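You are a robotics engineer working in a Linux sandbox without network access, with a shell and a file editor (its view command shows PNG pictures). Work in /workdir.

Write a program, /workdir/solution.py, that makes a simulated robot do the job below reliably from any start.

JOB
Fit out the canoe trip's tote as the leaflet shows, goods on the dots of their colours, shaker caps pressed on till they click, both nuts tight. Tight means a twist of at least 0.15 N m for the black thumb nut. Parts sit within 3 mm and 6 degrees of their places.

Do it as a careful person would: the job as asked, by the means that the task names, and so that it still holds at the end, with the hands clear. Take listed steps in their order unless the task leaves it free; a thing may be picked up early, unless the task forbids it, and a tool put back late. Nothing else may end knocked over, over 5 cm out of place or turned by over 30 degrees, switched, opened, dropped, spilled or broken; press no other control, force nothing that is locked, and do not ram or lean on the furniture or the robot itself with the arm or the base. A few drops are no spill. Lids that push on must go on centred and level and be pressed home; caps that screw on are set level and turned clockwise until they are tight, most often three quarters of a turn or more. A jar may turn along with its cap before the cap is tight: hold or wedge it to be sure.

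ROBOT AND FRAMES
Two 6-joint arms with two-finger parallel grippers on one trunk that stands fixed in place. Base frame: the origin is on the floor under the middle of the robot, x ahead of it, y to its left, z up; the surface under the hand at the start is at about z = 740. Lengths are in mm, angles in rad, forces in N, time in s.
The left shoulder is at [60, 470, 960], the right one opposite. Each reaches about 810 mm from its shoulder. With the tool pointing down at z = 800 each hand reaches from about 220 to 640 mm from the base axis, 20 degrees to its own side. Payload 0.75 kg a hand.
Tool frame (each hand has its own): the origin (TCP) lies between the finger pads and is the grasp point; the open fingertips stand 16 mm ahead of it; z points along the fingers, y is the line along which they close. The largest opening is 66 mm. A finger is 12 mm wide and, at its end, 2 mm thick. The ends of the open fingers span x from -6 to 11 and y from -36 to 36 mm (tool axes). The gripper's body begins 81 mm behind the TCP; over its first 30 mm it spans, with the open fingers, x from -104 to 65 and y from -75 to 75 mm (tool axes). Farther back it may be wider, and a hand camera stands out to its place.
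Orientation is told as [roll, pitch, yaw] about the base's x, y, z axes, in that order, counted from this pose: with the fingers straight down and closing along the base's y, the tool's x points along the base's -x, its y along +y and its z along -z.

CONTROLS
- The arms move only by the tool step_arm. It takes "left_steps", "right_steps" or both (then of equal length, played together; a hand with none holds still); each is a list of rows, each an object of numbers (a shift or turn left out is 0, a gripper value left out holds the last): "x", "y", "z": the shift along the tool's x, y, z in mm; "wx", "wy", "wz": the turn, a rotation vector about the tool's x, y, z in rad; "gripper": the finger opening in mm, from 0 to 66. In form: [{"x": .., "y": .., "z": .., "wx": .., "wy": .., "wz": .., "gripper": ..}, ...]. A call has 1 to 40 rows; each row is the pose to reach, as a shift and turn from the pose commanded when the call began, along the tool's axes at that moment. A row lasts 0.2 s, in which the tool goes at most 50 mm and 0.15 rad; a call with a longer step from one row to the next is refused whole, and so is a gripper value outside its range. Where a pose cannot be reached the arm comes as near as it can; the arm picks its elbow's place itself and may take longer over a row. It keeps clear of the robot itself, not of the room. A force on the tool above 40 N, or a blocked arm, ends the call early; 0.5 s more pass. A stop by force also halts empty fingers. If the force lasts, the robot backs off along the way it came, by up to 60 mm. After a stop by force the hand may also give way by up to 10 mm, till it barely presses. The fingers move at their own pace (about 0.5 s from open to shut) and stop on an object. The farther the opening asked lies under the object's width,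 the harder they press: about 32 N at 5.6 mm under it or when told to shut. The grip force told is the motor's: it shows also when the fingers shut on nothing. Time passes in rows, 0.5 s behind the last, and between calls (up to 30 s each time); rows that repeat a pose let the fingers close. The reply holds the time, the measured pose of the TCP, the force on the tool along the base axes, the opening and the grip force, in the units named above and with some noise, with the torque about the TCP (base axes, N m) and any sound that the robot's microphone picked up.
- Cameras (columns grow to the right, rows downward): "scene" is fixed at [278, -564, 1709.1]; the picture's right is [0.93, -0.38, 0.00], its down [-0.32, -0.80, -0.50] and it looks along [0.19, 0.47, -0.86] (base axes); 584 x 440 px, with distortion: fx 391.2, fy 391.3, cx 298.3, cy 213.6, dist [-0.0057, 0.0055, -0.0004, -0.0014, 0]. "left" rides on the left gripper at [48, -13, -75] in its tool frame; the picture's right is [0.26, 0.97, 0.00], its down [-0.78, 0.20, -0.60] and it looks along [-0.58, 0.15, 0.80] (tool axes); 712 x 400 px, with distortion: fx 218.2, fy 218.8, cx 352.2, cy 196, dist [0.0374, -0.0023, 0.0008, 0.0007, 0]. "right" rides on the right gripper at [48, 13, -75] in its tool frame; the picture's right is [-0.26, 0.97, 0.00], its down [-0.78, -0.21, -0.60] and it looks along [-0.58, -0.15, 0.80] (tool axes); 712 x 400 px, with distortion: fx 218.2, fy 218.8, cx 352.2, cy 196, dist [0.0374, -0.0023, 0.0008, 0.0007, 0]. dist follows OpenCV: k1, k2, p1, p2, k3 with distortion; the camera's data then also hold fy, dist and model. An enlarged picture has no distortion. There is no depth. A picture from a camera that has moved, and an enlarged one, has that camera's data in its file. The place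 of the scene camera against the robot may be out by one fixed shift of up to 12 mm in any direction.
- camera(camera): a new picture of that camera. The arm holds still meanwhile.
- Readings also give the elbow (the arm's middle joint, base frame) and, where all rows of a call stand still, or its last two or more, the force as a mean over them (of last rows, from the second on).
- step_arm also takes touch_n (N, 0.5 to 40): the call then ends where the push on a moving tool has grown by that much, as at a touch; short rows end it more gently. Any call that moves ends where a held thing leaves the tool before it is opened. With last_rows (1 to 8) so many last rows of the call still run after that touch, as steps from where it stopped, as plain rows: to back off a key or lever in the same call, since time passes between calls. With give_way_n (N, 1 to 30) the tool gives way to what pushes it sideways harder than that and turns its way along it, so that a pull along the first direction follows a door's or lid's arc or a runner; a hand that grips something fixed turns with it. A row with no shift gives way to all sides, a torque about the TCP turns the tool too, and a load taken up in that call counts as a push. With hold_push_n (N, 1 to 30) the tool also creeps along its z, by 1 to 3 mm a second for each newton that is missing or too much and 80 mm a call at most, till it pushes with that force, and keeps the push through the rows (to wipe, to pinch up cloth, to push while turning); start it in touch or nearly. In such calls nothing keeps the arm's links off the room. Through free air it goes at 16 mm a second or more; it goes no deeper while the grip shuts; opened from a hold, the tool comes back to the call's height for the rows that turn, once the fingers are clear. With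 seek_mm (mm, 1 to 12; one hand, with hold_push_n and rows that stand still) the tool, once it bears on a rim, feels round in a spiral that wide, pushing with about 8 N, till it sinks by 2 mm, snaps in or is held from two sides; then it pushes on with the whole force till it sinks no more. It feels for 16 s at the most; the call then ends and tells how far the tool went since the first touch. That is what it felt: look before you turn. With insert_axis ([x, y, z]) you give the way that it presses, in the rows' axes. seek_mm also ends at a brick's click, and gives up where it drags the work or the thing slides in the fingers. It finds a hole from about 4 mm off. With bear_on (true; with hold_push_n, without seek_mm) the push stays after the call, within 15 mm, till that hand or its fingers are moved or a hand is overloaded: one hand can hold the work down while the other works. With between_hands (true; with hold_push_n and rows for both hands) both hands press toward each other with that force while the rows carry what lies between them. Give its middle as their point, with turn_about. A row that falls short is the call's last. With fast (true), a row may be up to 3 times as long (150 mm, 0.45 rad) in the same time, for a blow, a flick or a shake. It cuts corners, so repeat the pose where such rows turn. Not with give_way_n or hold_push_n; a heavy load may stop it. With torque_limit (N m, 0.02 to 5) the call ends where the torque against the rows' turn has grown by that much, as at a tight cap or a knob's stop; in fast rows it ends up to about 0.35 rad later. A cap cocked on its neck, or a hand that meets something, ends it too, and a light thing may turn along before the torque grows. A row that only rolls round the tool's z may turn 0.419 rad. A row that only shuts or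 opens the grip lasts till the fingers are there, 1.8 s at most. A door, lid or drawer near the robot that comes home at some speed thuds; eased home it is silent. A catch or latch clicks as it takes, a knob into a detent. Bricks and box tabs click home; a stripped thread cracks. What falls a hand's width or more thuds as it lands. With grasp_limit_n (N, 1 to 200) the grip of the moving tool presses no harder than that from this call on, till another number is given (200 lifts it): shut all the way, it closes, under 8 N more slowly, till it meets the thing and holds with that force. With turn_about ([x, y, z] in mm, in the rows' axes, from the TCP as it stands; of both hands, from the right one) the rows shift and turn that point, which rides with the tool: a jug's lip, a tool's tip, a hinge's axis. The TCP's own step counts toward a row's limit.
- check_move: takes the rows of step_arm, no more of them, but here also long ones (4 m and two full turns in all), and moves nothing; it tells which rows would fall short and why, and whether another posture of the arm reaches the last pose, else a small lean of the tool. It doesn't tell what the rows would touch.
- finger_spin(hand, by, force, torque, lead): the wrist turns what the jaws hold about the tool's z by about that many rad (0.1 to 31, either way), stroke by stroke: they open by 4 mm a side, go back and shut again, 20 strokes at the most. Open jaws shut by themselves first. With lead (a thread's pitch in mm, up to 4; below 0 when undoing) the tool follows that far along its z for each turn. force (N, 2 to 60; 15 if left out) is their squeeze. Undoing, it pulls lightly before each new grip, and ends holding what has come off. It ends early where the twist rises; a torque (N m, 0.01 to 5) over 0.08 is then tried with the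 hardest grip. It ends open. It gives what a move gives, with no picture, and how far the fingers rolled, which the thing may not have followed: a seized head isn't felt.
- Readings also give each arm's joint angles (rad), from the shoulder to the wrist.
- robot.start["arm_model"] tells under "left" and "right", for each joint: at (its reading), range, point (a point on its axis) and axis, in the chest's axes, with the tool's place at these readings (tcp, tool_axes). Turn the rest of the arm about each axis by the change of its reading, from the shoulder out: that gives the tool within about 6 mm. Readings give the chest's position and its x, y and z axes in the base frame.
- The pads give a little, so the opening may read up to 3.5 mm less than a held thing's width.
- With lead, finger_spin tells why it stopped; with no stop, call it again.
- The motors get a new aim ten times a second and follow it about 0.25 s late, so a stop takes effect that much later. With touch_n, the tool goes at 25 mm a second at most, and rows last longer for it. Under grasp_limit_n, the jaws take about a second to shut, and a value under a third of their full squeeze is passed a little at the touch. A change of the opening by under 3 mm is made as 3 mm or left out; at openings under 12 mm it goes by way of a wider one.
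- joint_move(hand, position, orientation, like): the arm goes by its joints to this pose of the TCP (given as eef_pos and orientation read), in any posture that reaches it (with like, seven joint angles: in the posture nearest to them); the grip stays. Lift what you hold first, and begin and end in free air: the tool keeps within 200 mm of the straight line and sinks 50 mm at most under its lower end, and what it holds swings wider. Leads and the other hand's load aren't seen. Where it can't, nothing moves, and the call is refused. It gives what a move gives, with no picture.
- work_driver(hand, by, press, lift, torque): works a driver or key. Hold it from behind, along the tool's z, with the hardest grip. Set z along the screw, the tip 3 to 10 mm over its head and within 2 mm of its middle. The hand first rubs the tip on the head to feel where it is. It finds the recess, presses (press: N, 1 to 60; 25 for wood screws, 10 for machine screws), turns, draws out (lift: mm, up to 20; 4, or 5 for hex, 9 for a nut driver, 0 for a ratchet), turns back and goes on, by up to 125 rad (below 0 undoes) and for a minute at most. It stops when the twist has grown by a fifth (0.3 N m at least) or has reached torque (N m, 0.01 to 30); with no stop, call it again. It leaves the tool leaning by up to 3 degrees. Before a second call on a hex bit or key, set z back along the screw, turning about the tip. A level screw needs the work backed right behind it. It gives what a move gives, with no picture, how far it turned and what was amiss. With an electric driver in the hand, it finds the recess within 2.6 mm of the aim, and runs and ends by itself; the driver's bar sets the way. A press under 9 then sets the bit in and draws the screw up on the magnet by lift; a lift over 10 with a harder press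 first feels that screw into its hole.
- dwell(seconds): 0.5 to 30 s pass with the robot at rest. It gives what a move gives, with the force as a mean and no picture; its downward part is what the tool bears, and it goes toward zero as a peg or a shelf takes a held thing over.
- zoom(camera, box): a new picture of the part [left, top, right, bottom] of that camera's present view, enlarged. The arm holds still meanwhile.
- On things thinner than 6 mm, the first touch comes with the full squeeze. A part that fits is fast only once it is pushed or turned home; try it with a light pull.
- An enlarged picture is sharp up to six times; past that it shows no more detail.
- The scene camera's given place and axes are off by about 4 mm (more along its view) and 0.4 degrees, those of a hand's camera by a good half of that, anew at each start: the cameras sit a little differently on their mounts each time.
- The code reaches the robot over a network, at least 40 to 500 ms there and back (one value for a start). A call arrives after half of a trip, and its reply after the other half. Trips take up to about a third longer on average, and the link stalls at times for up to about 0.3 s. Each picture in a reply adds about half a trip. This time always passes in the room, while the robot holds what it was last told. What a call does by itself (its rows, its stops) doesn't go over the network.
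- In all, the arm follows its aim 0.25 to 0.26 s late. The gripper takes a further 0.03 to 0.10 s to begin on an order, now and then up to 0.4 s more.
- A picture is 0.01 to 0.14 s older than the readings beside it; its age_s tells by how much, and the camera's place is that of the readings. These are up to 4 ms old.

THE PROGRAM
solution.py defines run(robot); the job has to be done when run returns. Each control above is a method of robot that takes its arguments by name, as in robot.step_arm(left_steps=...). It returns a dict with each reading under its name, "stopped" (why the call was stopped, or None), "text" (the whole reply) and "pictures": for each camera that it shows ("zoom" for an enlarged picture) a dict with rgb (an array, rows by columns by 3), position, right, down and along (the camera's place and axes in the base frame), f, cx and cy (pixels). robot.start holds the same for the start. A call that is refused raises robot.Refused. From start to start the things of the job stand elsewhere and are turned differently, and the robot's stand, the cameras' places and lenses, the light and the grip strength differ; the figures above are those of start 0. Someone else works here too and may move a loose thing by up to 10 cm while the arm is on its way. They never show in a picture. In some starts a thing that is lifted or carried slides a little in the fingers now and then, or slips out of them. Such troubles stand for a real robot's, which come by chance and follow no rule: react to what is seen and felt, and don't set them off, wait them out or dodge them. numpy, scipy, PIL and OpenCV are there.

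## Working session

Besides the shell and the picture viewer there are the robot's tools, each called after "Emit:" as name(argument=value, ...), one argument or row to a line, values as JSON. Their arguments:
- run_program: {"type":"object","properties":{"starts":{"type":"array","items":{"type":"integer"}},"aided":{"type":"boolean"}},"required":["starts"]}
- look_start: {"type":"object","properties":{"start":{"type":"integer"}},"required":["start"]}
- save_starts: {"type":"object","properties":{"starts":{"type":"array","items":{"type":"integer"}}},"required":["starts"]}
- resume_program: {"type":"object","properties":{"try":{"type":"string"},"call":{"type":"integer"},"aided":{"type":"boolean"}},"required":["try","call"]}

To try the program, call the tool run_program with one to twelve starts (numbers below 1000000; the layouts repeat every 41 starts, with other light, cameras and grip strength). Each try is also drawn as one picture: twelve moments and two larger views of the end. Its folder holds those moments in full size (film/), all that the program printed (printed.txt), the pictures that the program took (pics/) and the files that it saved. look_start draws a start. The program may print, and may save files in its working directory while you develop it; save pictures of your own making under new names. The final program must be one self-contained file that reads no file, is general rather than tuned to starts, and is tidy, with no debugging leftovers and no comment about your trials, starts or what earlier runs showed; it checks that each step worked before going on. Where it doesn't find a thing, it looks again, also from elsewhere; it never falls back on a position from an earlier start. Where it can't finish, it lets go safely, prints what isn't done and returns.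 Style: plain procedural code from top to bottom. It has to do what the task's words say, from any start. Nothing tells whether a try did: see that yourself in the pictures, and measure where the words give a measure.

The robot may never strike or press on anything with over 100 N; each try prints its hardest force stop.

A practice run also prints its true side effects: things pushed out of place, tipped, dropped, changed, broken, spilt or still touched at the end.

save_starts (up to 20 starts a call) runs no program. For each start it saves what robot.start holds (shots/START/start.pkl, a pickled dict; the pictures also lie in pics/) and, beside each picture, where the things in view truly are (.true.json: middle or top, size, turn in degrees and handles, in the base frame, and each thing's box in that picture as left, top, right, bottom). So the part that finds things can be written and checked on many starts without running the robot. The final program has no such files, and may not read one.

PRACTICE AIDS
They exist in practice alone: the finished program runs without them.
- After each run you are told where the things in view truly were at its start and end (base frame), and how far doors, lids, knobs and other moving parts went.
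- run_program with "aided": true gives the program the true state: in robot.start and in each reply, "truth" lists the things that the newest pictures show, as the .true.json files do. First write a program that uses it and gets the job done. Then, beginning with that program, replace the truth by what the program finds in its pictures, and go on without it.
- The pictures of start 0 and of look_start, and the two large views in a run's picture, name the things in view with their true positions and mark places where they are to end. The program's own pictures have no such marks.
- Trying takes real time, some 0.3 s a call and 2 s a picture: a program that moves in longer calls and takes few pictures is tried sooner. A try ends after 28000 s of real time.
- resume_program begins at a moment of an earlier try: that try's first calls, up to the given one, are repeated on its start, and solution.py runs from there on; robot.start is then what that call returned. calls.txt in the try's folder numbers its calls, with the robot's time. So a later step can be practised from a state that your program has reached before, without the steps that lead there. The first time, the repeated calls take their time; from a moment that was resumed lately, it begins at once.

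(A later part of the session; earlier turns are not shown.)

View /workdir/runs/043_start16/film/11_848s.png

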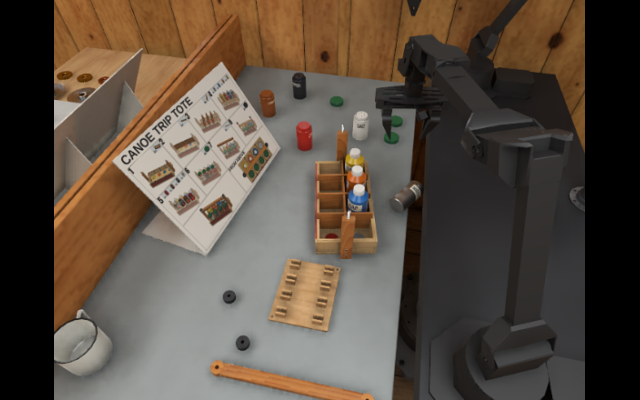

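```bash
cd /workdir/dev; wc -l src/*.py; cat src/01_base.py src/02_motion.py
```

```text
   200 src/01_base.py
   186 src/02_motion.py
   225 src/03_shapes.py
   159 src/04_travel.py
   226 src/05_vision.py
   174 src/06_calib.py
   213 src/07_survey.py
   165 src/08_plan.py
   264 src/09_handle.py
   231 src/10_arrange.py
   283 src/11_steps.py
  2326 total
"""Fit out the canoe trip's tote: dividers, goods, shaker caps, carrying bar and thumb nuts.

Poses are 4 x 4 matrices in the base frame, lengths are in mm and angles in rad. A thing is a dict with
its kind, its name and its pose; its frame lies at the middle of its foot, with z up.
"""
import math
import pickle, time, traceback  #DBG

import cv2
import numpy as np
from scipy.optimize import least_squares, linear_sum_assignment
from scipy.spatial import ConvexHull
from scipy.spatial.transform import Rotation

TABLE = 740.0
HANDS = ("left", "right")
SIDE = {"left": 1.0, "right": -1.0}
OTHER = {"left": "right", "right": "left"}
UP = np.array([0.0, 0.0, 1.0])

STATE = {}
ARMS = {}
THINGS = []
MISSING = []
LOG = []  #DBG
def dbg(*a):  #DBG
    with open('dbg.txt', 'a') as f: print(f"[{STATE.get('calls', 0)} {STATE.get('time', 0):.0f}s]", *[np.round(v, 2).tolist() if isinstance(v, (np.ndarray, float, np.floating)) else v for v in a], file=f)  #DBG
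def six(T): return np.r_[T[:3, 3], np.degrees(turn_of(T))]  #DBG


class Trouble(Exception):
    """A step did not come out as it should."""


# ---------------------------------------------------------------- poses

def rot_x(a):
    c, s = math.cos(a), math.sin(a)
    return np.array([[1.0, 0, 0], [0, c, -s], [0, s, c]])


def rot_y(a):
    c, s = math.cos(a), math.sin(a)
    return np.array([[c, 0, s], [0, 1.0, 0], [-s, 0, c]])


def rot_z(a):
    c, s = math.cos(a), math.sin(a)
    return np.array([[c, -s, 0], [s, c, 0], [0, 0, 1.0]])


def rot_about(w):
    angle = math.sqrt(w[0] ** 2 + w[1] ** 2 + w[2] ** 2)
    if angle < 1e-15:
        return np.eye(3)
    k = np.array([[0, -w[2], w[1]], [w[2], 0, -w[0]], [-w[1], w[0], 0]]) / angle
    return np.eye(3) + math.sin(angle) * k + (1 - math.cos(angle)) * k @ k


def pose(place=(0, 0, 0), axes=None):
    T = np.eye(4)
    T[:3, 3] = place
    if axes is not None:
        T[:3, :3] = axes
    return T


def flat(x, y, yaw=0.0, z=TABLE):
    return pose((x, y, z), rot_z(yaw))


def inverse(T):
    return pose(-T[:3, :3].T @ T[:3, 3], T[:3, :3].T)


def apply(T, points):
    return np.asarray(points, float) @ T[:3, :3].T + T[:3, 3]


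def shifted(T, by):
    return pose(T[:3, 3] + by, T[:3, :3])


def turn_of(T):
    return Rotation.from_matrix(T[:3, :3]).as_rotvec()


def twist_of(T):
    return np.concatenate([T[:3, 3], turn_of(T)])


def twisted(x):
    return pose(x[:3], rot_about(x[3:6]))


def yaw_of(T):
    return math.atan2(T[1, 0], T[0, 0])


def tilt_of(T):
    return math.acos(min(1.0, max(-1.0, T[2, 2])))


def wrapped(a):
    return (a + math.pi) % (2 * math.pi) - math.pi


def heading(a):
    return np.array([math.cos(a), math.sin(a), 0.0])


def between(A, B, t):
    return pose(A[:3, 3] + t * (B[:3, 3] - A[:3, 3]), A[:3, :3] @ rot_about(t * turn_of(inverse(A) @ B)))


def pointing_down(yaw, lean=0.0):
    """Tool axes with the camera looking toward yaw, and the fingers leaning that way by lean."""
    return rot_z(yaw) @ rot_y(math.pi - lean)


# ---------------------------------------------------------------- kinematics

UPPER_ARM = np.array([60.0, 0.0, 300.0])
FOREARM = 300.0
WRIST_TO_TCP = 200.0
SHOULDER = {hand: np.array([60.0, 470.0 * SIDE[hand], 960.0]) for hand in HANDS}
JOINT_LOW = np.array([-2.9, -1.7, 0.5, -2.2, 0.2, -2.92])
JOINT_HIGH = np.array([2.9, 1.205, 2.75, 2.2, 2.12, 2.92])
LEEWAY = np.array([1.0, 0.05, 1.0, 1.0, 0.5, 1.0])
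MOUNT = {hand: pose((47.72, -12.63 * SIDE[hand], -75.0),
                    rot_z(-math.pi / 2 - 0.2587 * SIDE[hand]) @ rot_x(0.6395) @ rot_z(math.pi)) for hand in HANDS}


def links(hand, q):
    """The elbow, the wrist and the tool pose at these six joint angles."""
    way = -SIDE[hand]
    axes = rot_z(way * q[0]) @ rot_y(q[1])
    elbow = SHOULDER[hand] + axes @ UPPER_ARM
    axes = axes @ rot_y(q[2])
    wrist = elbow + FOREARM * axes[:, 2]
    axes = axes @ rot_z(way * q[3]) @ rot_y(q[4]) @ rot_z(way * q[5])
    return elbow, wrist, pose(wrist + WRIST_TO_TCP * axes[:, 2], axes)


def forward(hand, q):
    return links(hand, q)[2]


def backward(hand, T):
    """The joint angles, elbow up, for a tool pose; beyond its reach the arm is taken as stretched."""
    way = -SIDE[hand]
    x, y, z = T[:3, 3] - WRIST_TO_TCP * T[:3, 2] - SHOULDER[hand]
    upper, crook = math.hypot(UPPER_ARM[0], UPPER_ARM[2]), math.atan2(UPPER_ARM[0], UPPER_ARM[2])
    bend = math.acos(min(1.0, max(-1.0, (x * x + y * y + z * z - upper ** 2 - FOREARM ** 2) / (2 * upper * FOREARM))))
    swing = math.atan2(y, x)
    lift = (math.atan2(math.hypot(x, y), z) - crook
            - math.atan2(FOREARM * math.sin(bend), upper + FOREARM * math.cos(bend)))
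    W = (rot_z(swing) @ rot_y(lift + bend + crook)).T @ T[:3, :3]
    return np.array([way * swing, lift, bend + crook, way * math.atan2(W[1, 2], W[0, 2]),
                     math.acos(min(1.0, max(-1.0, W[2, 2]))), way * math.atan2(W[2, 1], -W[2, 0])])


def joint_errors(q, trim):
    """How far the links truly stand from the motors' readings: offsets, sag under their weight and gearing."""
    fore = q[1] + q[2]
    on_wrist = 0.7 * (math.sin(fore) * math.cos(q[4]) + math.cos(fore) * math.sin(q[4]) * math.cos(q[3]))
    on_elbow = 3.7 * math.sin(fore) + on_wrist
    on_shoulder = 6.4 * math.sin(q[1] + 0.2) + on_elbow
    on_roll = -0.7 * math.sin(fore) * math.sin(q[4]) * math.sin(q[3])
    load = np.array([0.0, on_shoulder - 7, on_elbow - 3.5, on_roll, on_wrist, 0.0])
    return trim[0:6] + trim[12:18] * load + trim[18:24] * (q - (0.7, 0.4, 1.2, 0.0, 1.3, 0.0))


def true_stand(hand, trim):
    return shifted(twisted(trim[24:30]), SHOULDER[hand]) @ pose(-SHOULDER[hand])


def true_tool(hand, q, trim=None):
    if trim is None:
        return ARMS[hand]["stand"] @ forward(hand, q + joint_errors(q, ARMS[hand]["trim"]))
    return true_stand(hand, trim) @ forward(hand, q + joint_errors(q, trim))


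def true_mount(hand, trim=None):
    return MOUNT[hand] @ twisted((ARMS[hand]["trim"] if trim is None else trim)[6:12])


def in_range(q, spare):
    return (q > JOINT_LOW + spare * LEEWAY).all() and (q < JOINT_HIGH - spare * LEEWAY).all()


def joints_for(hand, T, spare=0.0):
    """The motor angles that truly put the tool at T, or None where that is out of reach."""
    real = backward(hand, inverse(ARMS[hand]["stand"]) @ T)
    if real[2] < JOINT_LOW[2] - 0.1:
        return None
    q = real - joint_errors(real - ARMS[hand]["trim"][:6], ARMS[hand]["trim"])
    return q if in_range(q, spare) else None


# ---------------------------------------------------------------- motion

PLAY = np.array([4.5, 12.0, 8.0, 3.0, 4.0, 4.0]) * 1e-3
STIFFNESS = np.array([85.0, 235.0, 210.0, 25.0, 85.0, 10.0])
OPEN = 66.0
SPREAD = np.random.default_rng(0).random(20000)


def note(reply):
    """Take in the readings of a reply."""
    STATE["text"] = reply["text"]
    STATE['calls'] = STATE.get('calls', -1) + 1; STATE['time'] = reply.get('time_s', STATE.get('time', 0))  #DBG
    if 'truth' in reply: STATE['truth'] = reply['truth']  #DBG
    for hand in HANDS:
        if hand + "_eef_pos" in reply:
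            arm = ARMS[hand]
            axes = Rotation.from_euler("xyz", reply[hand + "_orientation"]).as_matrix() @ pointing_down(0.0)
            arm["read"] = pose(reply[hand + "_eef_pos"], axes)
            arm["q"] = backward(hand, pose(arm["read"][:3, 3] + arm["bias"][:3], rot_about(arm["bias"][3:]) @ axes))
            arm["width"] = reply[hand + "_width"]
            arm["force"] = np.array(reply[hand + "_contact_force"])
            arm["torque"] = np.array(reply[hand + "_wrist_torque"])
            carry_along(hand)
    return reply


def carry_along(hand):
    held = ARMS[hand]["held"]
    if held is not None:
        held["pose"] = tool(hand) @ held["in hand"]


def wake(robot):
    STATE.clear()
    STATE["robot"] = robot
    THINGS.clear()
    MISSING.clear()
    for hand in HANDS:
        ARMS[hand] = {"trim": np.zeros(30), "stand": np.eye(4), "bias": np.zeros(6), "slack": np.zeros(6), "held": None, "looks": 0}
    note(robot.start)
    for arm in ARMS.values():
        arm["aim"] = arm["q"].copy()


def tool(hand):
    return true_tool(hand, ARMS[hand]["q"])


def restart(hand):
    """After a stop, or a move that the robot made by itself, the command lies where the arm is."""
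    ARMS[hand].update(aim=ARMS[hand]["q"].copy(), slack=np.zeros(6))


def play_rows(hand, path, pressing=False, grip=None, **options):
    """Send one row for each set of joint angles, leading each joint by the play that its friction takes up."""
    arm = ARMS[hand]
    while len(path):
        start = inverse(forward(hand, arm["aim"] + arm["slack"]))
        aim, slack, rows = arm["aim"], arm["slack"], []
        for q in path[:40]:
            lead = np.clip(slack + 4 * (q - aim), -PLAY, PLAY)
            step = twist_of(start @ forward(hand, q + lead))
            if rows and np.linalg.norm(step[3:]) > 2.6:
                break
            aim, slack = q, lead
            rows.append(dict(zip(("x", "y", "z", "wx", "wy", "wz"), map(float, step))))
            if grip is not None:
                rows[-1]["gripper"] = float(grip)
        path = path[len(rows):]
        reply = note(STATE["robot"].step_arm(**{hand + "_steps": rows}, **options))
        arm.update(aim=aim if pressing else arm["q"].copy(), slack=slack)
        extra = [l for l in reply['text'].split('\n') if not l.startswith(('time_s', 'left_', 'right_', 'chest')) and 'joints allow' not in l]  #DBG
        if extra: dbg('  !!', hand, extra)  #DBG
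        if STATE.get('trace'): dbg('      rows', hand, len(rows), 'miss', tool(hand)[:3, 3] - true_tool(hand, aim)[:3, 3], 'F', arm['force'], 'w', arm['width'])  #DBG
        if reply["stopped"] or "out of reach" in reply["text"]:
            restart(hand)
            return False
    return True


def paced(hand, path, pace):
    """Fill in a path of joint angles so that no row is longer than pace, with a gentle start and end."""
    path = np.array(path)
    fine = np.concatenate([np.linspace(a, b, 2 + int(np.abs(b - a).max() / 0.05))[1:] for a, b in zip(path, path[1:])])
    fine = np.vstack([path[:1], fine])
    poses = [forward(hand, q) for q in fine]
    steps = [max(np.linalg.norm(b[:3, 3] - a[:3, 3]) / pace, np.linalg.norm(b[:3, :3] - a[:3, :3]) / 1.414 / (pace / 330),
                 1e-6) for a, b in zip(poses, poses[1:])]
    along = np.concatenate([[0], np.cumsum(steps)])
    count = int(along[-1] + (2.0 if along[-1] > 1 else 1.0))
    weights = np.minimum(1.0, np.minimum(np.arange(count), np.arange(count)[::-1]) * 0.5 + 0.5)
    marks = np.cumsum(weights) / weights.sum() * along[-1]
    return [np.array([np.interp(mark, along, joint) for joint in fine.T]) for mark in marks]


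def sweep(hand, path, pace=30.0, **options):
    return play_rows(hand, paced(hand, [ARMS[hand]["aim"], *path], pace), **options)


def line_to(hand, A, B, spacing=10.0):
    """Joint angles along the straight line from A to B, or None where it leaves the arm's reach."""
    count = 1 + int(max(np.linalg.norm(B[:3, 3] - A[:3, 3]), 150 * np.linalg.norm(turn_of(inverse(A) @ B))) / spacing)
    path = [joints_for(hand, between(A, B, (i + 1) / count), -0.07) for i in range(count)]
    if any(q is None for q in path) or any(np.abs(a - b).max() > 1 for a, b in zip(path, path[1:])):
        return None
    return path


def posture(hand, T):
    q = joints_for(hand, T, -0.07)
    if q is None:
        raise Trouble(f"the {hand} hand can't reach its place")
    return q


def aimed(hand):
    return true_tool(hand, ARMS[hand]["aim"])


def glide(hand, T, pace=15.0, **options):
    """Move the tool along a straight line to T."""
    path = line_to(hand, aimed(hand), T, min(pace, 10.0))
    if path is None:
        raise Trouble(f"the {hand} hand can't reach along its line")
    return sweep(hand, path, pace, **options)


def set_fingers(hand, width, **options):
    """Open or shut the fingers while the arm keeps its command."""
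    note(STATE["robot"].step_arm(**{hand + "_steps": [{"gripper": float(width)}] * 3}, **options))


def close_on(hand, width):
    """Bring the fingers gently up to a thing of that width, then squeeze it."""
    openings = [width + 2, width - 1.5, width - 4.5] if width > 16 else []
    note(STATE["robot"].step_arm(**{hand + "_steps": [{"gripper": float(w)} for w in openings + [0, 0, 0]]}))


def press(hand, point, forces):
    """Push straight down at a point with each force in turn until a snap is heard, and ease off again.

    Each joint is sent as far beyond its place as its share of the load bends it, so nothing pushes sideways.
    """
    arm = ARMS[hand]
    start, local, heard = arm["q"].copy(), apply(inverse(tool(hand)), point), False
    levers = np.array([point[2] - apply(true_tool(hand, start + 1e-4 * unit), local)[2] for unit in np.eye(6)]) / 0.1
    for force in forces:
        goal = start + force * levers / STIFFNESS
        went = play_rows(hand, [*np.linspace(arm["aim"], goal, 6)[1:], goal], pressing=True)
        heard = "snap" in STATE["text"]
        dbg('    press', force, apply(tool(hand), local) - point, arm['force'])  #DBG
        if heard or not went:
            break
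    play_rows(hand, np.linspace(arm["aim"], arm["q"], 6)[1:])
    return heard


def roll(hand, by, step, **options):
    """Turn the wrist alone, clockwise as the hand sees it; returns whether it went all the way."""
    aim = ARMS[hand]["aim"]
    goal = aim + (0, 0, 0, 0, 0, -SIDE[hand] * by)
    return play_rows(hand, [*np.linspace(aim, goal, 2 + int(abs(by) / step))[1:], goal, goal], pressing=True, **options)


def settle(hand, T, marks, within, run_in=13.0):
    """Bring the tool down to T so that the marks (tool frame) are right to within that much sideways.

    A joint stops most evenly when it has been running, so every try comes from above with a slight turn that
    keeps all joints moving. What is left of the miss is averaged over the tries and taken out.
    """
    arm, goal, middle = ARMS[hand], posture(hand, T), apply(T, np.mean(marks, axis=0))
    starts = [joints_for(hand, pose(middle + run_in * UP, rot_about(0.035 * turn - 0.0175)) @ pose(-middle) @ T, -0.15)
              for turn in SPREAD[:180].reshape(-1, 3)]
    run = max((goal - q for q in starts if q is not None), key=lambda run: np.abs(run / (5, 9, 9, 13, 13, 3)).min(), default=0 * goal)
    for attempt in range(14):
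        rows = paced(hand, [arm["aim"], goal - run], 15.0) + [goal - run * t for t in (1.0, 0.72, 0.46, 0.24, 0.08, 0.0)]
        if not play_rows(hand, rows, pressing=True):
            raise Trouble(f"the {hand} hand met something")
        arm["aim"] = arm["aim"] + (arm["q"] - arm["aim"]) / min(attempt + 1.3, 4)
        miss = apply(tool(hand), marks) - apply(T, marks)
        allowed = within * (1 + 0.08 * attempt)
        if np.linalg.norm(miss[:, :2], axis=1).max() < allowed and np.abs(miss[:, 2]).max() < 0.6 + allowed:
            break
    dbg('    settle', hand, attempt + 1, np.linalg.norm(miss[:, :2], axis=1).max(), miss[:, 2])  #DBG
```

```bash
cd /workdir/dev; cat src/03_shapes.py src/04_travel.py
```

```text
# ---------------------------------------------------------------- shapes
# A shape holds convex solids (as planes), points on its sharp edges with their directions, and barrels:
# round parts (one end, its radius, the other end, its radius) whose outline depends on the view.

PLANES = 20
FLOOR = 9.0
WALL = 52.0
POST = 150.0
STUD = 176.0
STUD_X = 146.5
PITCH = 66.0
DOT_RADIUS = 16.75
RACK_ROWS = (0.0, 40.0, 80.0, 120.0)
GOODS = {
    "oil flask": ("flask", -1.5, 0.5, (0.09, 0.08, -0.56)),
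    "syrup flask": ("flask", -0.5, 0.5, (0.01, -0.41, -0.69)),
    "soap flask": ("flask", 0.5, 0.5, (-0.90, -0.32, 0.37)),
    "match tin": ("tin", 1.5, 0.5, (-0.28, -0.10, 0.23)),
    "salt shaker": ("shaker", -1.5, -0.5, (0.32, 0.49, 0.74)),
    "pepper shaker": ("shaker", -0.5, -0.5, (-0.87, -0.71, -0.40)),
    "cinnamon shaker": ("shaker", 0.5, -0.5, (-0.23, -0.51, -0.54)),
    "chili shaker": ("shaker", 1.5, -0.5, (-0.01, -0.83, -0.67)),
}
DOTS = np.array([(column * PITCH, row * PITCH, FLOOR) for _, column, row, _ in GOODS.values()])
DOT_TINTS = np.array([tint for *_, tint in GOODS.values()])


def hull(corners):
    corners = np.asarray(corners, float)
    planes = ConvexHull(corners).equations
    planes = planes[np.unique(np.round(planes * (200, 200, 200, 5)), axis=0, return_index=True)[1]]
    assert len(planes) <= PLANES, len(planes)  #DBG
    middle = (corners.min(0) + corners.max(0)) / 2
    return np.resize(planes, (PLANES, 4)), middle, np.linalg.norm(corners - middle, axis=1).max(), corners


def block(xs, ys, zs):
    return hull([(x, y, z) for x in xs for y in ys for z in zs])


def drum(x, y, z0, r0, z1, r1):
    turns = np.arange(16) * math.pi / 8
    return hull([(x + r * math.cos(a), y + r * math.sin(a), z) for z, r in ((z0, r0), (z1, r1)) for a in turns])


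def edge(*corners):
    rows = []
    for a, b in zip(np.array(corners, float), np.array(corners[1:], float)):
        length = np.linalg.norm(b - a)
        count = max(1, round(length))
        rows += [np.concatenate([a + (b - a) * (i + 0.5) / count, (b - a) / length]) for i in range(count)]
    return np.array(rows)


def ring(x, y, z, radius):
    a = np.linspace(0, 2 * math.pi, max(12, round(2 * math.pi * radius)), endpoint=False)
    return np.column_stack([x + radius * np.cos(a), y + radius * np.sin(a), 0 * a + z, -np.sin(a), np.cos(a), 0 * a])


def shape(solids, edges=(), barrels=()):
    planes, middles, radii, corners = zip(*solids)
    return {"planes": np.array(planes), "middles": np.array(middles), "radii": np.array(radii), "corners": corners,
            "barrels": list(barrels), "edges": np.vstack(list(edges) + [np.zeros((0, 6))])}


def tote_shape():
    solids = [block((-139.5, 139.5), (-73.5, 73.5), (0, FLOOR))]
    edges = [ring(x, y, z + 0.2, DOT_RADIUS) for x, y, z in DOTS] + [edge((-129.5, -68.5, WALL), (129.5, -68.5, WALL))]
    barrels = []
    for s in (-1, 1):
        solids += [block((-139.5, 139.5), (63.5 * s, 73.5 * s), (0, WALL)), block((129.5 * s, 139.5 * s), (-73.5, 73.5), (0, WALL)),
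                   hull([(s * STUD_X + u * a, v * b, z) for u in (-1, 1) for v in (-1, 1) for a, b in ((7, 11.8), (5.8, 13))
                         for z in (4, POST)]), drum(s * STUD_X, 0, POST, 3, STUD, 3)]
        barrels += [((s * STUD_X, 0, POST + 2), 2.9, (s * STUD_X, 0, STUD - 2), 2.9)]
        barrels += [((s * STUD_X + u, v, WALL + 10), 2, (s * STUD_X + u, v, POST - 4), 2) for u in (-5, 5) for v in (-11, 11)]
        edges += [edge((-139, 73.5 * s, WALL), (139, 73.5 * s, WALL))]
        for x in (-PITCH, 0, PITCH):
            for u in (-1, 1):
                edges += [edge((x + 4.3 * u, 63.5 * s, WALL), (x + 4.3 * u, 68.5 * s, WALL)),
                          edge((x + 2.9 * u, 63.5 * s, FLOOR + 10), (x + 2.9 * u, 63.5 * s, WALL - 4))]
        for a, b in ((-129.5, -70.3), (-61.7, -4.3), (4.3, 61.7), (70.3, 129.5)):
            edges += [edge((a, 63.5 * s, WALL), (b, 63.5 * s, WALL))]
        for v in (-1, 1):
            edges += [edge((129.5 * s, 63.5 * v, WALL), (129.5 * s, 4.3 * v, WALL), (134.5 * s, 4.3 * v, WALL)),
                      edge((139.5 * s, 73 * v, WALL), (139.5 * s, 15 * v, WALL)),
                      edge((129.5 * s, 2.9 * v, FLOOR + 10), (129.5 * s, 2.9 * v, WALL - 4))]
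    return shape(solids, edges, barrels)


def turned_shape(profile, rings):
    """A round thing, from the (height, radius) corners of its profile and those that show as rings."""
    parts = [(z0, r0, z1, r1) for (z0, r0), (z1, r1) in zip(profile, profile[1:]) if z1 > z0]
    return shape([drum(0, 0, *part) for part in parts], [ring(0, 0, z, r) for z, r in rings],
                 [((0, 0, z0), r0, (0, 0, z1), r1) for z0, r0, z1, r1 in parts if z1 - z0 > 8])


def divider_shape(half, slots, mouth):
    """A divider whose slots open toward its top (mouth 1) or its foot (mouth -1)."""
    open_z, root_z, shut_z = 30 + 29.8 * mouth, 30 - 0.5 * mouth, 30 - 29.8 * mouth
    ends = [-half] + [x + d for x in slots for d in (-2.9, 2.9)] + [half]
    solids = [block((-half, half), (-2.5, 2.5), (shut_z, root_z))]
    solids += [block(span, (-2.5, 2.5), (shut_z, open_z)) for span in zip(ends[::2], ends[1::2])]
    edges = [edge((x, -2.5, 59.8), (x, 2.5, 59.8)) for x in (-half, half)]
    for y in (-2.5, 2.5):
        edges += [edge((-half + 2, y, shut_z), (half - 2, y, shut_z))]
        edges += [edge((a + 2, y, open_z), (b - 2, y, open_z)) for a, b in zip(ends[::2], ends[1::2])]
        edges += [edge((x, y, 2), (x, y, 59.8)) for x in (-half, half)]
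        edges += [edge((x, y, root_z), (x, y, open_z - 2 * mouth)) for x in ends[1:-1]]
    return shape(solids, edges)


def bar_shape():
    solids = [hull([(x, s * y, 8 + t * z) for x in (-136, 136) for s in (-1, 1) for t in (-1, 1) for y, z in ((12, 5), (9, 8))])]
    barrels = [((-130, y, z), 4.7, (130, y, z), 4.7) for y in (-7, 7) for z in (5, 11)]
    edges = []
    for x in (-STUD_X, STUD_X):
        solids.append(drum(x, 0, 0, 13, 16, 13))
        barrels.append(((x, 0, 0), 12.9, (x, 0, 16), 12.9))
        edges += [ring(x, 0, 0, 12.9), ring(x, 0, 16, 12.9)] + [ring(x, 0, 16, 3.67)] * 2
    return shape(solids, edges, barrels)


def finger_shape(s):
    rows = ((16.5, -2, 8.5, 0, 2), (-35, -21, 23, 4.5, 24.5), (-50, -27, 30, 6.5, 27), (-81, -25, 25, 7.5, 28))
    return shape([hull([(x, s * y, z) for z, x0, x1, y0, y1 in rows for x in (x0, x1) for y in (y0, y1)])])


def palm_shape(s):
    return shape([block((-18, 18), (-75, 75), (-96, -80)), block((38, 65), (-26 * s, 0), (-90, -66)),
                  block((-104, -55), (-21, 21), (-137, -96)), block((-55, 60), (-21, 21), (-130, -96)),
                  drum(0, 0, -230, 45, -130, 45)])


SHAPES = {
    "table": shape([block((0, 690), (-650, 650), (-40, 0))], [edge((350, 650, 0), (0, 650, 0), (0, -650, 0), (350, -650, 0))]),
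    "leaflet": shape([hull([(x, y, z) for y in (-212, 212) for x, z in ((0, 0), (152, 263), (200, 0))])],
                     [edge((0, -212, 0), (0, 212, 0)), edge((48.5, -202, 84), (48.5, 202, 84))]),
    "tote": tote_shape(),
    "long divider": divider_shape(133.8, (-PITCH, 0, PITCH), 1),
    "short divider": divider_shape(67.9, (0,), -1),
    "rack": shape([block((-76, 76), (-24, 144), (0, 8))]
                  + [block((28 * s, 52 * s), (y + 3.3 * t, y + 8.3 * t), (0, 22))
                     for s in (-1, 1) for t in (-1, 1) for y in RACK_ROWS]),
    "bar": bar_shape(),
    "shaker": turned_shape([(0, 23.9), (73.8, 23.9), (73.8, 18), (84, 18)], [(0, 23.9), (73.8, 23.9), (73.8, 18), (84, 18)]),
    "capped shaker": turned_shape([(0, 23.9), (85, 23.9), (85, 22.9), (89, 22.9)], [(0, 23.9), (74.4, 23.9), (89, 22.9)]),
    "flask": turned_shape([(0, 24.3), (87.8, 24.3), (99.8, 14), (112.7, 14), (113.7, 13)],
                          [(0, 24.3), (87.8, 24.3), (99.8, 14), (113.7, 13)]),
    "tin": turned_shape([(0, 23.3), (84, 23.3), (84, 23.5), (93.5, 23.5), (95, 22)], [(0, 23.3), (84, 23.5), (95, 22)]),
    "cap": turned_shape([(0, 23.8), (10, 23.8), (10, 22.9), (14, 22.9)], [(0, 23.8), (14, 22.9)]),
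    "nut": turned_shape([(2.4, 13.7), (14.4, 13.6)], [(2.4, 13.7), (14.4, 13.5), (14.4, 3.37), (14.4, 3.37)]),
    "finger+": finger_shape(1),
    "finger-": finger_shape(-1),
    "left palm": palm_shape(1),
    "right palm": palm_shape(-1),
    "base": shape([block((-300, 168), (-585, 585), (700, 830))] + [drum(x, y, 830, 100, 960, 100) for x, y, _ in SHOULDER.values()]),
    "limb": shape([drum(0, 0, -40, 45, FOREARM, 35)]),
}


def fingers(T, width):
    return [{"kind": "finger+", "pose": T @ pose((0, width / 2, 0))}, {"kind": "finger-", "pose": T @ pose((0, -width / 2, 0))}]


def arm_parts(hand, q, width):
    """The fingers, the palm and the two limbs of an arm, as things."""
    T = true_tool(hand, q)
    joints = [SHOULDER[hand], links(hand, q)[0], apply(T, (0, 0, -WRIST_TO_TCP))]
    parts = fingers(T, width) + [{"kind": hand + " palm", "pose": T}]
    for start, (x, y, z) in zip(joints, np.diff(joints, axis=0)):
        parts.append({"kind": "limb", "pose": pose(start, rot_z(math.atan2(y, x)) @ rot_y(math.atan2(math.hypot(x, y), z)))})
    return parts


def other_arm(hand):
    return arm_parts(OTHER[hand], ARMS[OTHER[hand]]["q"], ARMS[OTHER[hand]]["width"])


def all_but(things, *left_out):
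    return [thing for thing in things if not any(thing is one for one in left_out)]


def forget(thing):
    THINGS[:] = all_but(THINGS, thing)


def riders_of(thing):
    return [rider for rider in THINGS if rider.get("on") is thing]


def put(thing, T):
    """Give a thing a new pose; what stands on it goes along."""
    for rider in riders_of(thing):
        rider["pose"] = T @ inverse(thing["pose"]) @ rider["pose"]
    thing["pose"] = T


def solids_of(things, grow=0.0):
    """The planes, middles and radii of all solids of these things, in the base frame."""
    planes, middles, radii = [np.zeros((0, PLANES, 4))], [np.zeros((0, 3))], [np.zeros(0)]
    for thing in things:
        form = SHAPES[thing["kind"]]
        planes.append(form["planes"] @ inverse(thing["pose"]) - (0, 0, 0, grow))
        middles.append(apply(thing["pose"], form["middles"]))
        radii.append(form["radii"] + 2 * abs(grow))
    return np.concatenate(planes), np.concatenate(middles), np.concatenate(radii)


def hidden(points, eye, solids):
    """Which of the points have one of the solids between them and the eye."""
    planes, middles, radii = solids
    rays = points - eye
    length = np.linalg.norm(rays, axis=1, keepdims=True)
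    along = np.clip((rays / length) @ (middles - eye).T, 0, length)
    point, solid = np.nonzero(((middles - eye) ** 2).sum(1) - along * (2 * (rays / length) @ (middles - eye).T - along) < radii ** 2)
    near = np.einsum("nkj,nj->nk", planes[solid, :, :3], points[point]) + planes[solid, :, 3]
    far = (planes[..., :3] @ eye + planes[..., 3])[solid]
    cut = near / np.where(near == far, 1e-9, near - far)
    enter = np.where(near > 0, np.where(far > 0, 2.0, cut), 0.0).max(1, initial=0)
    leave = np.where((near <= 0) & (far > 0), cut, 1.0).min(1, initial=1)
    result = np.zeros(len(points), bool)
    result[point[enter < leave]] = True
    return result


# ---------------------------------------------------------------- keeping clear

FAR = 30.0
BASE = solids_of([{"kind": "base", "pose": np.eye(4)}])


def skin(corners, step):
    """Points about step apart on a convex solid, its corners and edges first."""
    count = int(2 * np.ptp(corners, axis=0).max() / step) + 1
    shares = np.array([(i, j, count - i - j) for i in range(count + 1) for j in range(count + 1 - i)]) / count
    shares = shares[np.argsort(-(shares == 0).sum(1), kind="stable")]
    points = np.einsum("sk,fkj->sfj", shares, corners[ConvexHull(corners).simplices]).reshape(-1, 3)
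    return points[np.unique(np.floor(points / step), axis=0, return_index=True)[1]]


def skin_of(thing):
    form = SHAPES[thing["kind"]]
    if "skin" not in form:
        form["skin"] = np.vstack([skin(corners, max(6.0, radius / 7 if radius > 150 else min(11.0, radius / 7)))
                                  for corners, radius in zip(form["corners"], form["radii"])])
    return form["skin"]


def gap(points, solids):
    """How far the points stay from the solids, up to FAR."""
    planes, low, high = solids[0], points.min(0), points.max(0)
    nearest = planes[..., :3] @ ((low + high) / 2) + planes[..., 3] - np.abs(planes[..., :3]) @ ((high - low) / 2)
    planes = planes[nearest.max(1, initial=-FAR) < FAR].transpose(1, 0, 2).reshape(-1, 4).astype(np.float32)
    depths = planes[:, :3] @ points.T.astype(np.float32) + planes[:, 3:]
    return float(depths.reshape(PLANES, -1).max(0).min(initial=FAR))


def room_for(parts, solids):
    return min(gap(apply(part["pose"], skin_of(part)), solids) for part in parts)


def off_base(hand, q):
    """How far the hand stays from the robot's own base, both truly and as the arm's controller reckons it."""
    tools = [T for T in (forward(hand, q), true_tool(hand, q)) if T[0, 3] < 430]
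    return min([room_for(fingers(T, OPEN) + [{"kind": hand + " palm", "pose": T}], BASE) for T in tools], default=FAR)


def obstacles(hand):
    """The solids that this hand has to keep clear of."""
    things = solids_of(all_but(THINGS, ARMS[hand]["held"]))
    return tuple(np.concatenate(pair) for pair in zip(things, solids_of(other_arm(hand), 8.0)))


def moving_parts(hand, q):
    parts, held = arm_parts(hand, q, ARMS[hand]["width"]), ARMS[hand]["held"]
    if held is not None:
        parts.append({"kind": held["kind"], "pose": parts[2]["pose"] @ held["in hand"]})
    return parts[:3] + parts[4:]


def leg(hand, a, b):
    """Joint angles along the line from a to b, with the wrist turned so that a held thing stays upright."""
    count, held = 1 + int(np.abs((b - a) * (600, 600, 450, 250, 250, 150)).max() / 12), ARMS[hand]["held"]
    path = list(np.linspace(a, b, count + 1))
    if held is not None:
        ups = [forward(hand, q)[:3, :3] @ held["in hand"][:3, 2] for q in path]
        for i in range(1, count):
            T, up = forward(hand, path[i]), ups[0] + (ups[-1] - ups[0]) * i / count
            axes = rot_about(np.cross(ups[i], up)) @ T[:3, :3]
            path[i] = backward(hand, pose(T[:3, 3] + WRIST_TO_TCP * (axes[:, 2] - T[:3, 2]), axes))
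    return path


def leg_is_clear(hand, path, solids, ends, spare):
    """Whether the arm can follow the path with room to spare; near the ends it need have no more room than there."""
    path = np.array(path)
    if not in_range(path, -0.1) or np.abs(np.diff(path, axis=0)).max() > 0.4:
        return False
    for q in path[np.argsort(SPREAD[:len(path)])]:
        parts = moving_parts(hand, q)
        wanted = min([spare] + [room - 1.5 + 0.1 * np.linalg.norm(parts[2]["pose"][:3, 3] - place) for place, room in ends])
        if min(room_for(parts, solids), off_base(hand, q)) < wanted:
            return False
    return True


def raised(hand, q, rise):
    """Joint angles for the tool that much higher, leaning and drawn in as far as the arm's reach asks."""
    T = true_tool(hand, q)
    out = heading(math.atan2(*(T[:3, 3] - SHOULDER[hand])[1::-1]))
    for k in range(60):
        axes = rot_about(np.cross(out, UP) * min(0.0175 * k, 0.28)) @ T[:3, :3]
        higher = joints_for(hand, pose(T[:3, 3] + rise * UP - 7.5 * max(0, k - 16) * out, axes), -0.05)
        if higher is not None and np.abs(higher - q).max() < 1.5:
            return higher
    return None


def route(hand, start, goal, spare=14.0):
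    """The legs of a clear way between two postures, over all that stands on the table; None if there is none."""
    solids, known, rng = obstacles(hand), {}, np.random.default_rng(3)
    ends = [(true_tool(hand, q)[:3, 3], min(room_for(moving_parts(hand, q), solids), off_base(hand, q)))
            for q in (start, goal)]

    def legs_through(*stops):
        stops = [start] + [q for q in stops if q is not None] + [goal]
        for a, b in zip(stops, stops[1:]):
            key = a.tobytes() + b.tobytes()
            if key not in known:
                path = leg(hand, a, b)
                known[key] = path if leg_is_clear(hand, path, solids, ends, spare) else None
            if known[key] is None:
                return None
        return [known[a.tobytes() + b.tobytes()] for a, b in zip(stops, stops[1:])]

    rises, above = np.array([0, 25, 55, 90, 130, 180, 240]), []
    ceiling = TABLE + (125 if ARMS[hand]["held"] is None else 160)
    for q in (start, goal):
        lowest = min(apply(part["pose"], skin_of(part))[:, 2].min() for part in moving_parts(hand, q))
        least = max(0.0, ceiling - lowest) if np.linalg.norm(ends[0][0] - ends[1][0]) > 90 else 0.0
        above.append([raised(hand, q, rise) if rise else None for rise in least + rises])
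    for i, j in sorted(np.ndindex(len(rises), len(rises)), key=sum):
        legs = legs_through(above[0][i], above[1][j])
        if legs:
            return legs
    for _ in range(150):
        a, b = (side[rng.integers(5)] for side in above)
        middle = raised(hand, (start + goal) / 2 + rng.normal(size=6) * (0.3, 0.15, 0.3, 0, 0, 0.5), rng.uniform(40, 220))
        held = ARMS[hand]["held"]
        if middle is not None and (held is None or tilt_of(true_tool(hand, middle) @ held["in hand"]) < 0.45):
            legs = legs_through(a, middle, b)
            if legs:
                return legs
    return route(hand, start, goal, 6.0) if spare > 6 else None


def follow(hand, legs):
    pace = 40.0 if ARMS[hand]["held"] is None else 25.0
    if not play_rows(hand, [q for path in legs for q in paced(hand, path, pace) + [path[-1]]]):
        raise Trouble(f"the {hand} hand was stopped on its way")


def parking(hand):
    return joints_for(hand, pose((290, 430 * SIDE[hand], 1090), pointing_down(0.0)))


def park(hand):
    """Draw the hand back to its own side, high above everything."""
    if np.abs(ARMS[hand]["q"] - parking(hand)).max() > 0.15:
        legs = route(hand, ARMS[hand]["aim"], parking(hand))
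        if legs is None:
            raise Trouble(f"the {hand} hand can't draw back")
        follow(hand, legs)


def travel(hand, goal):
    """Take the hand to a posture by a clear way, with the other one out of that way."""
    park(OTHER[hand])
    legs = route(hand, ARMS[hand]["aim"], goal)
    if legs is None:
        raise Trouble(f"the {hand} hand finds no clear way")
    follow(hand, legs)
```

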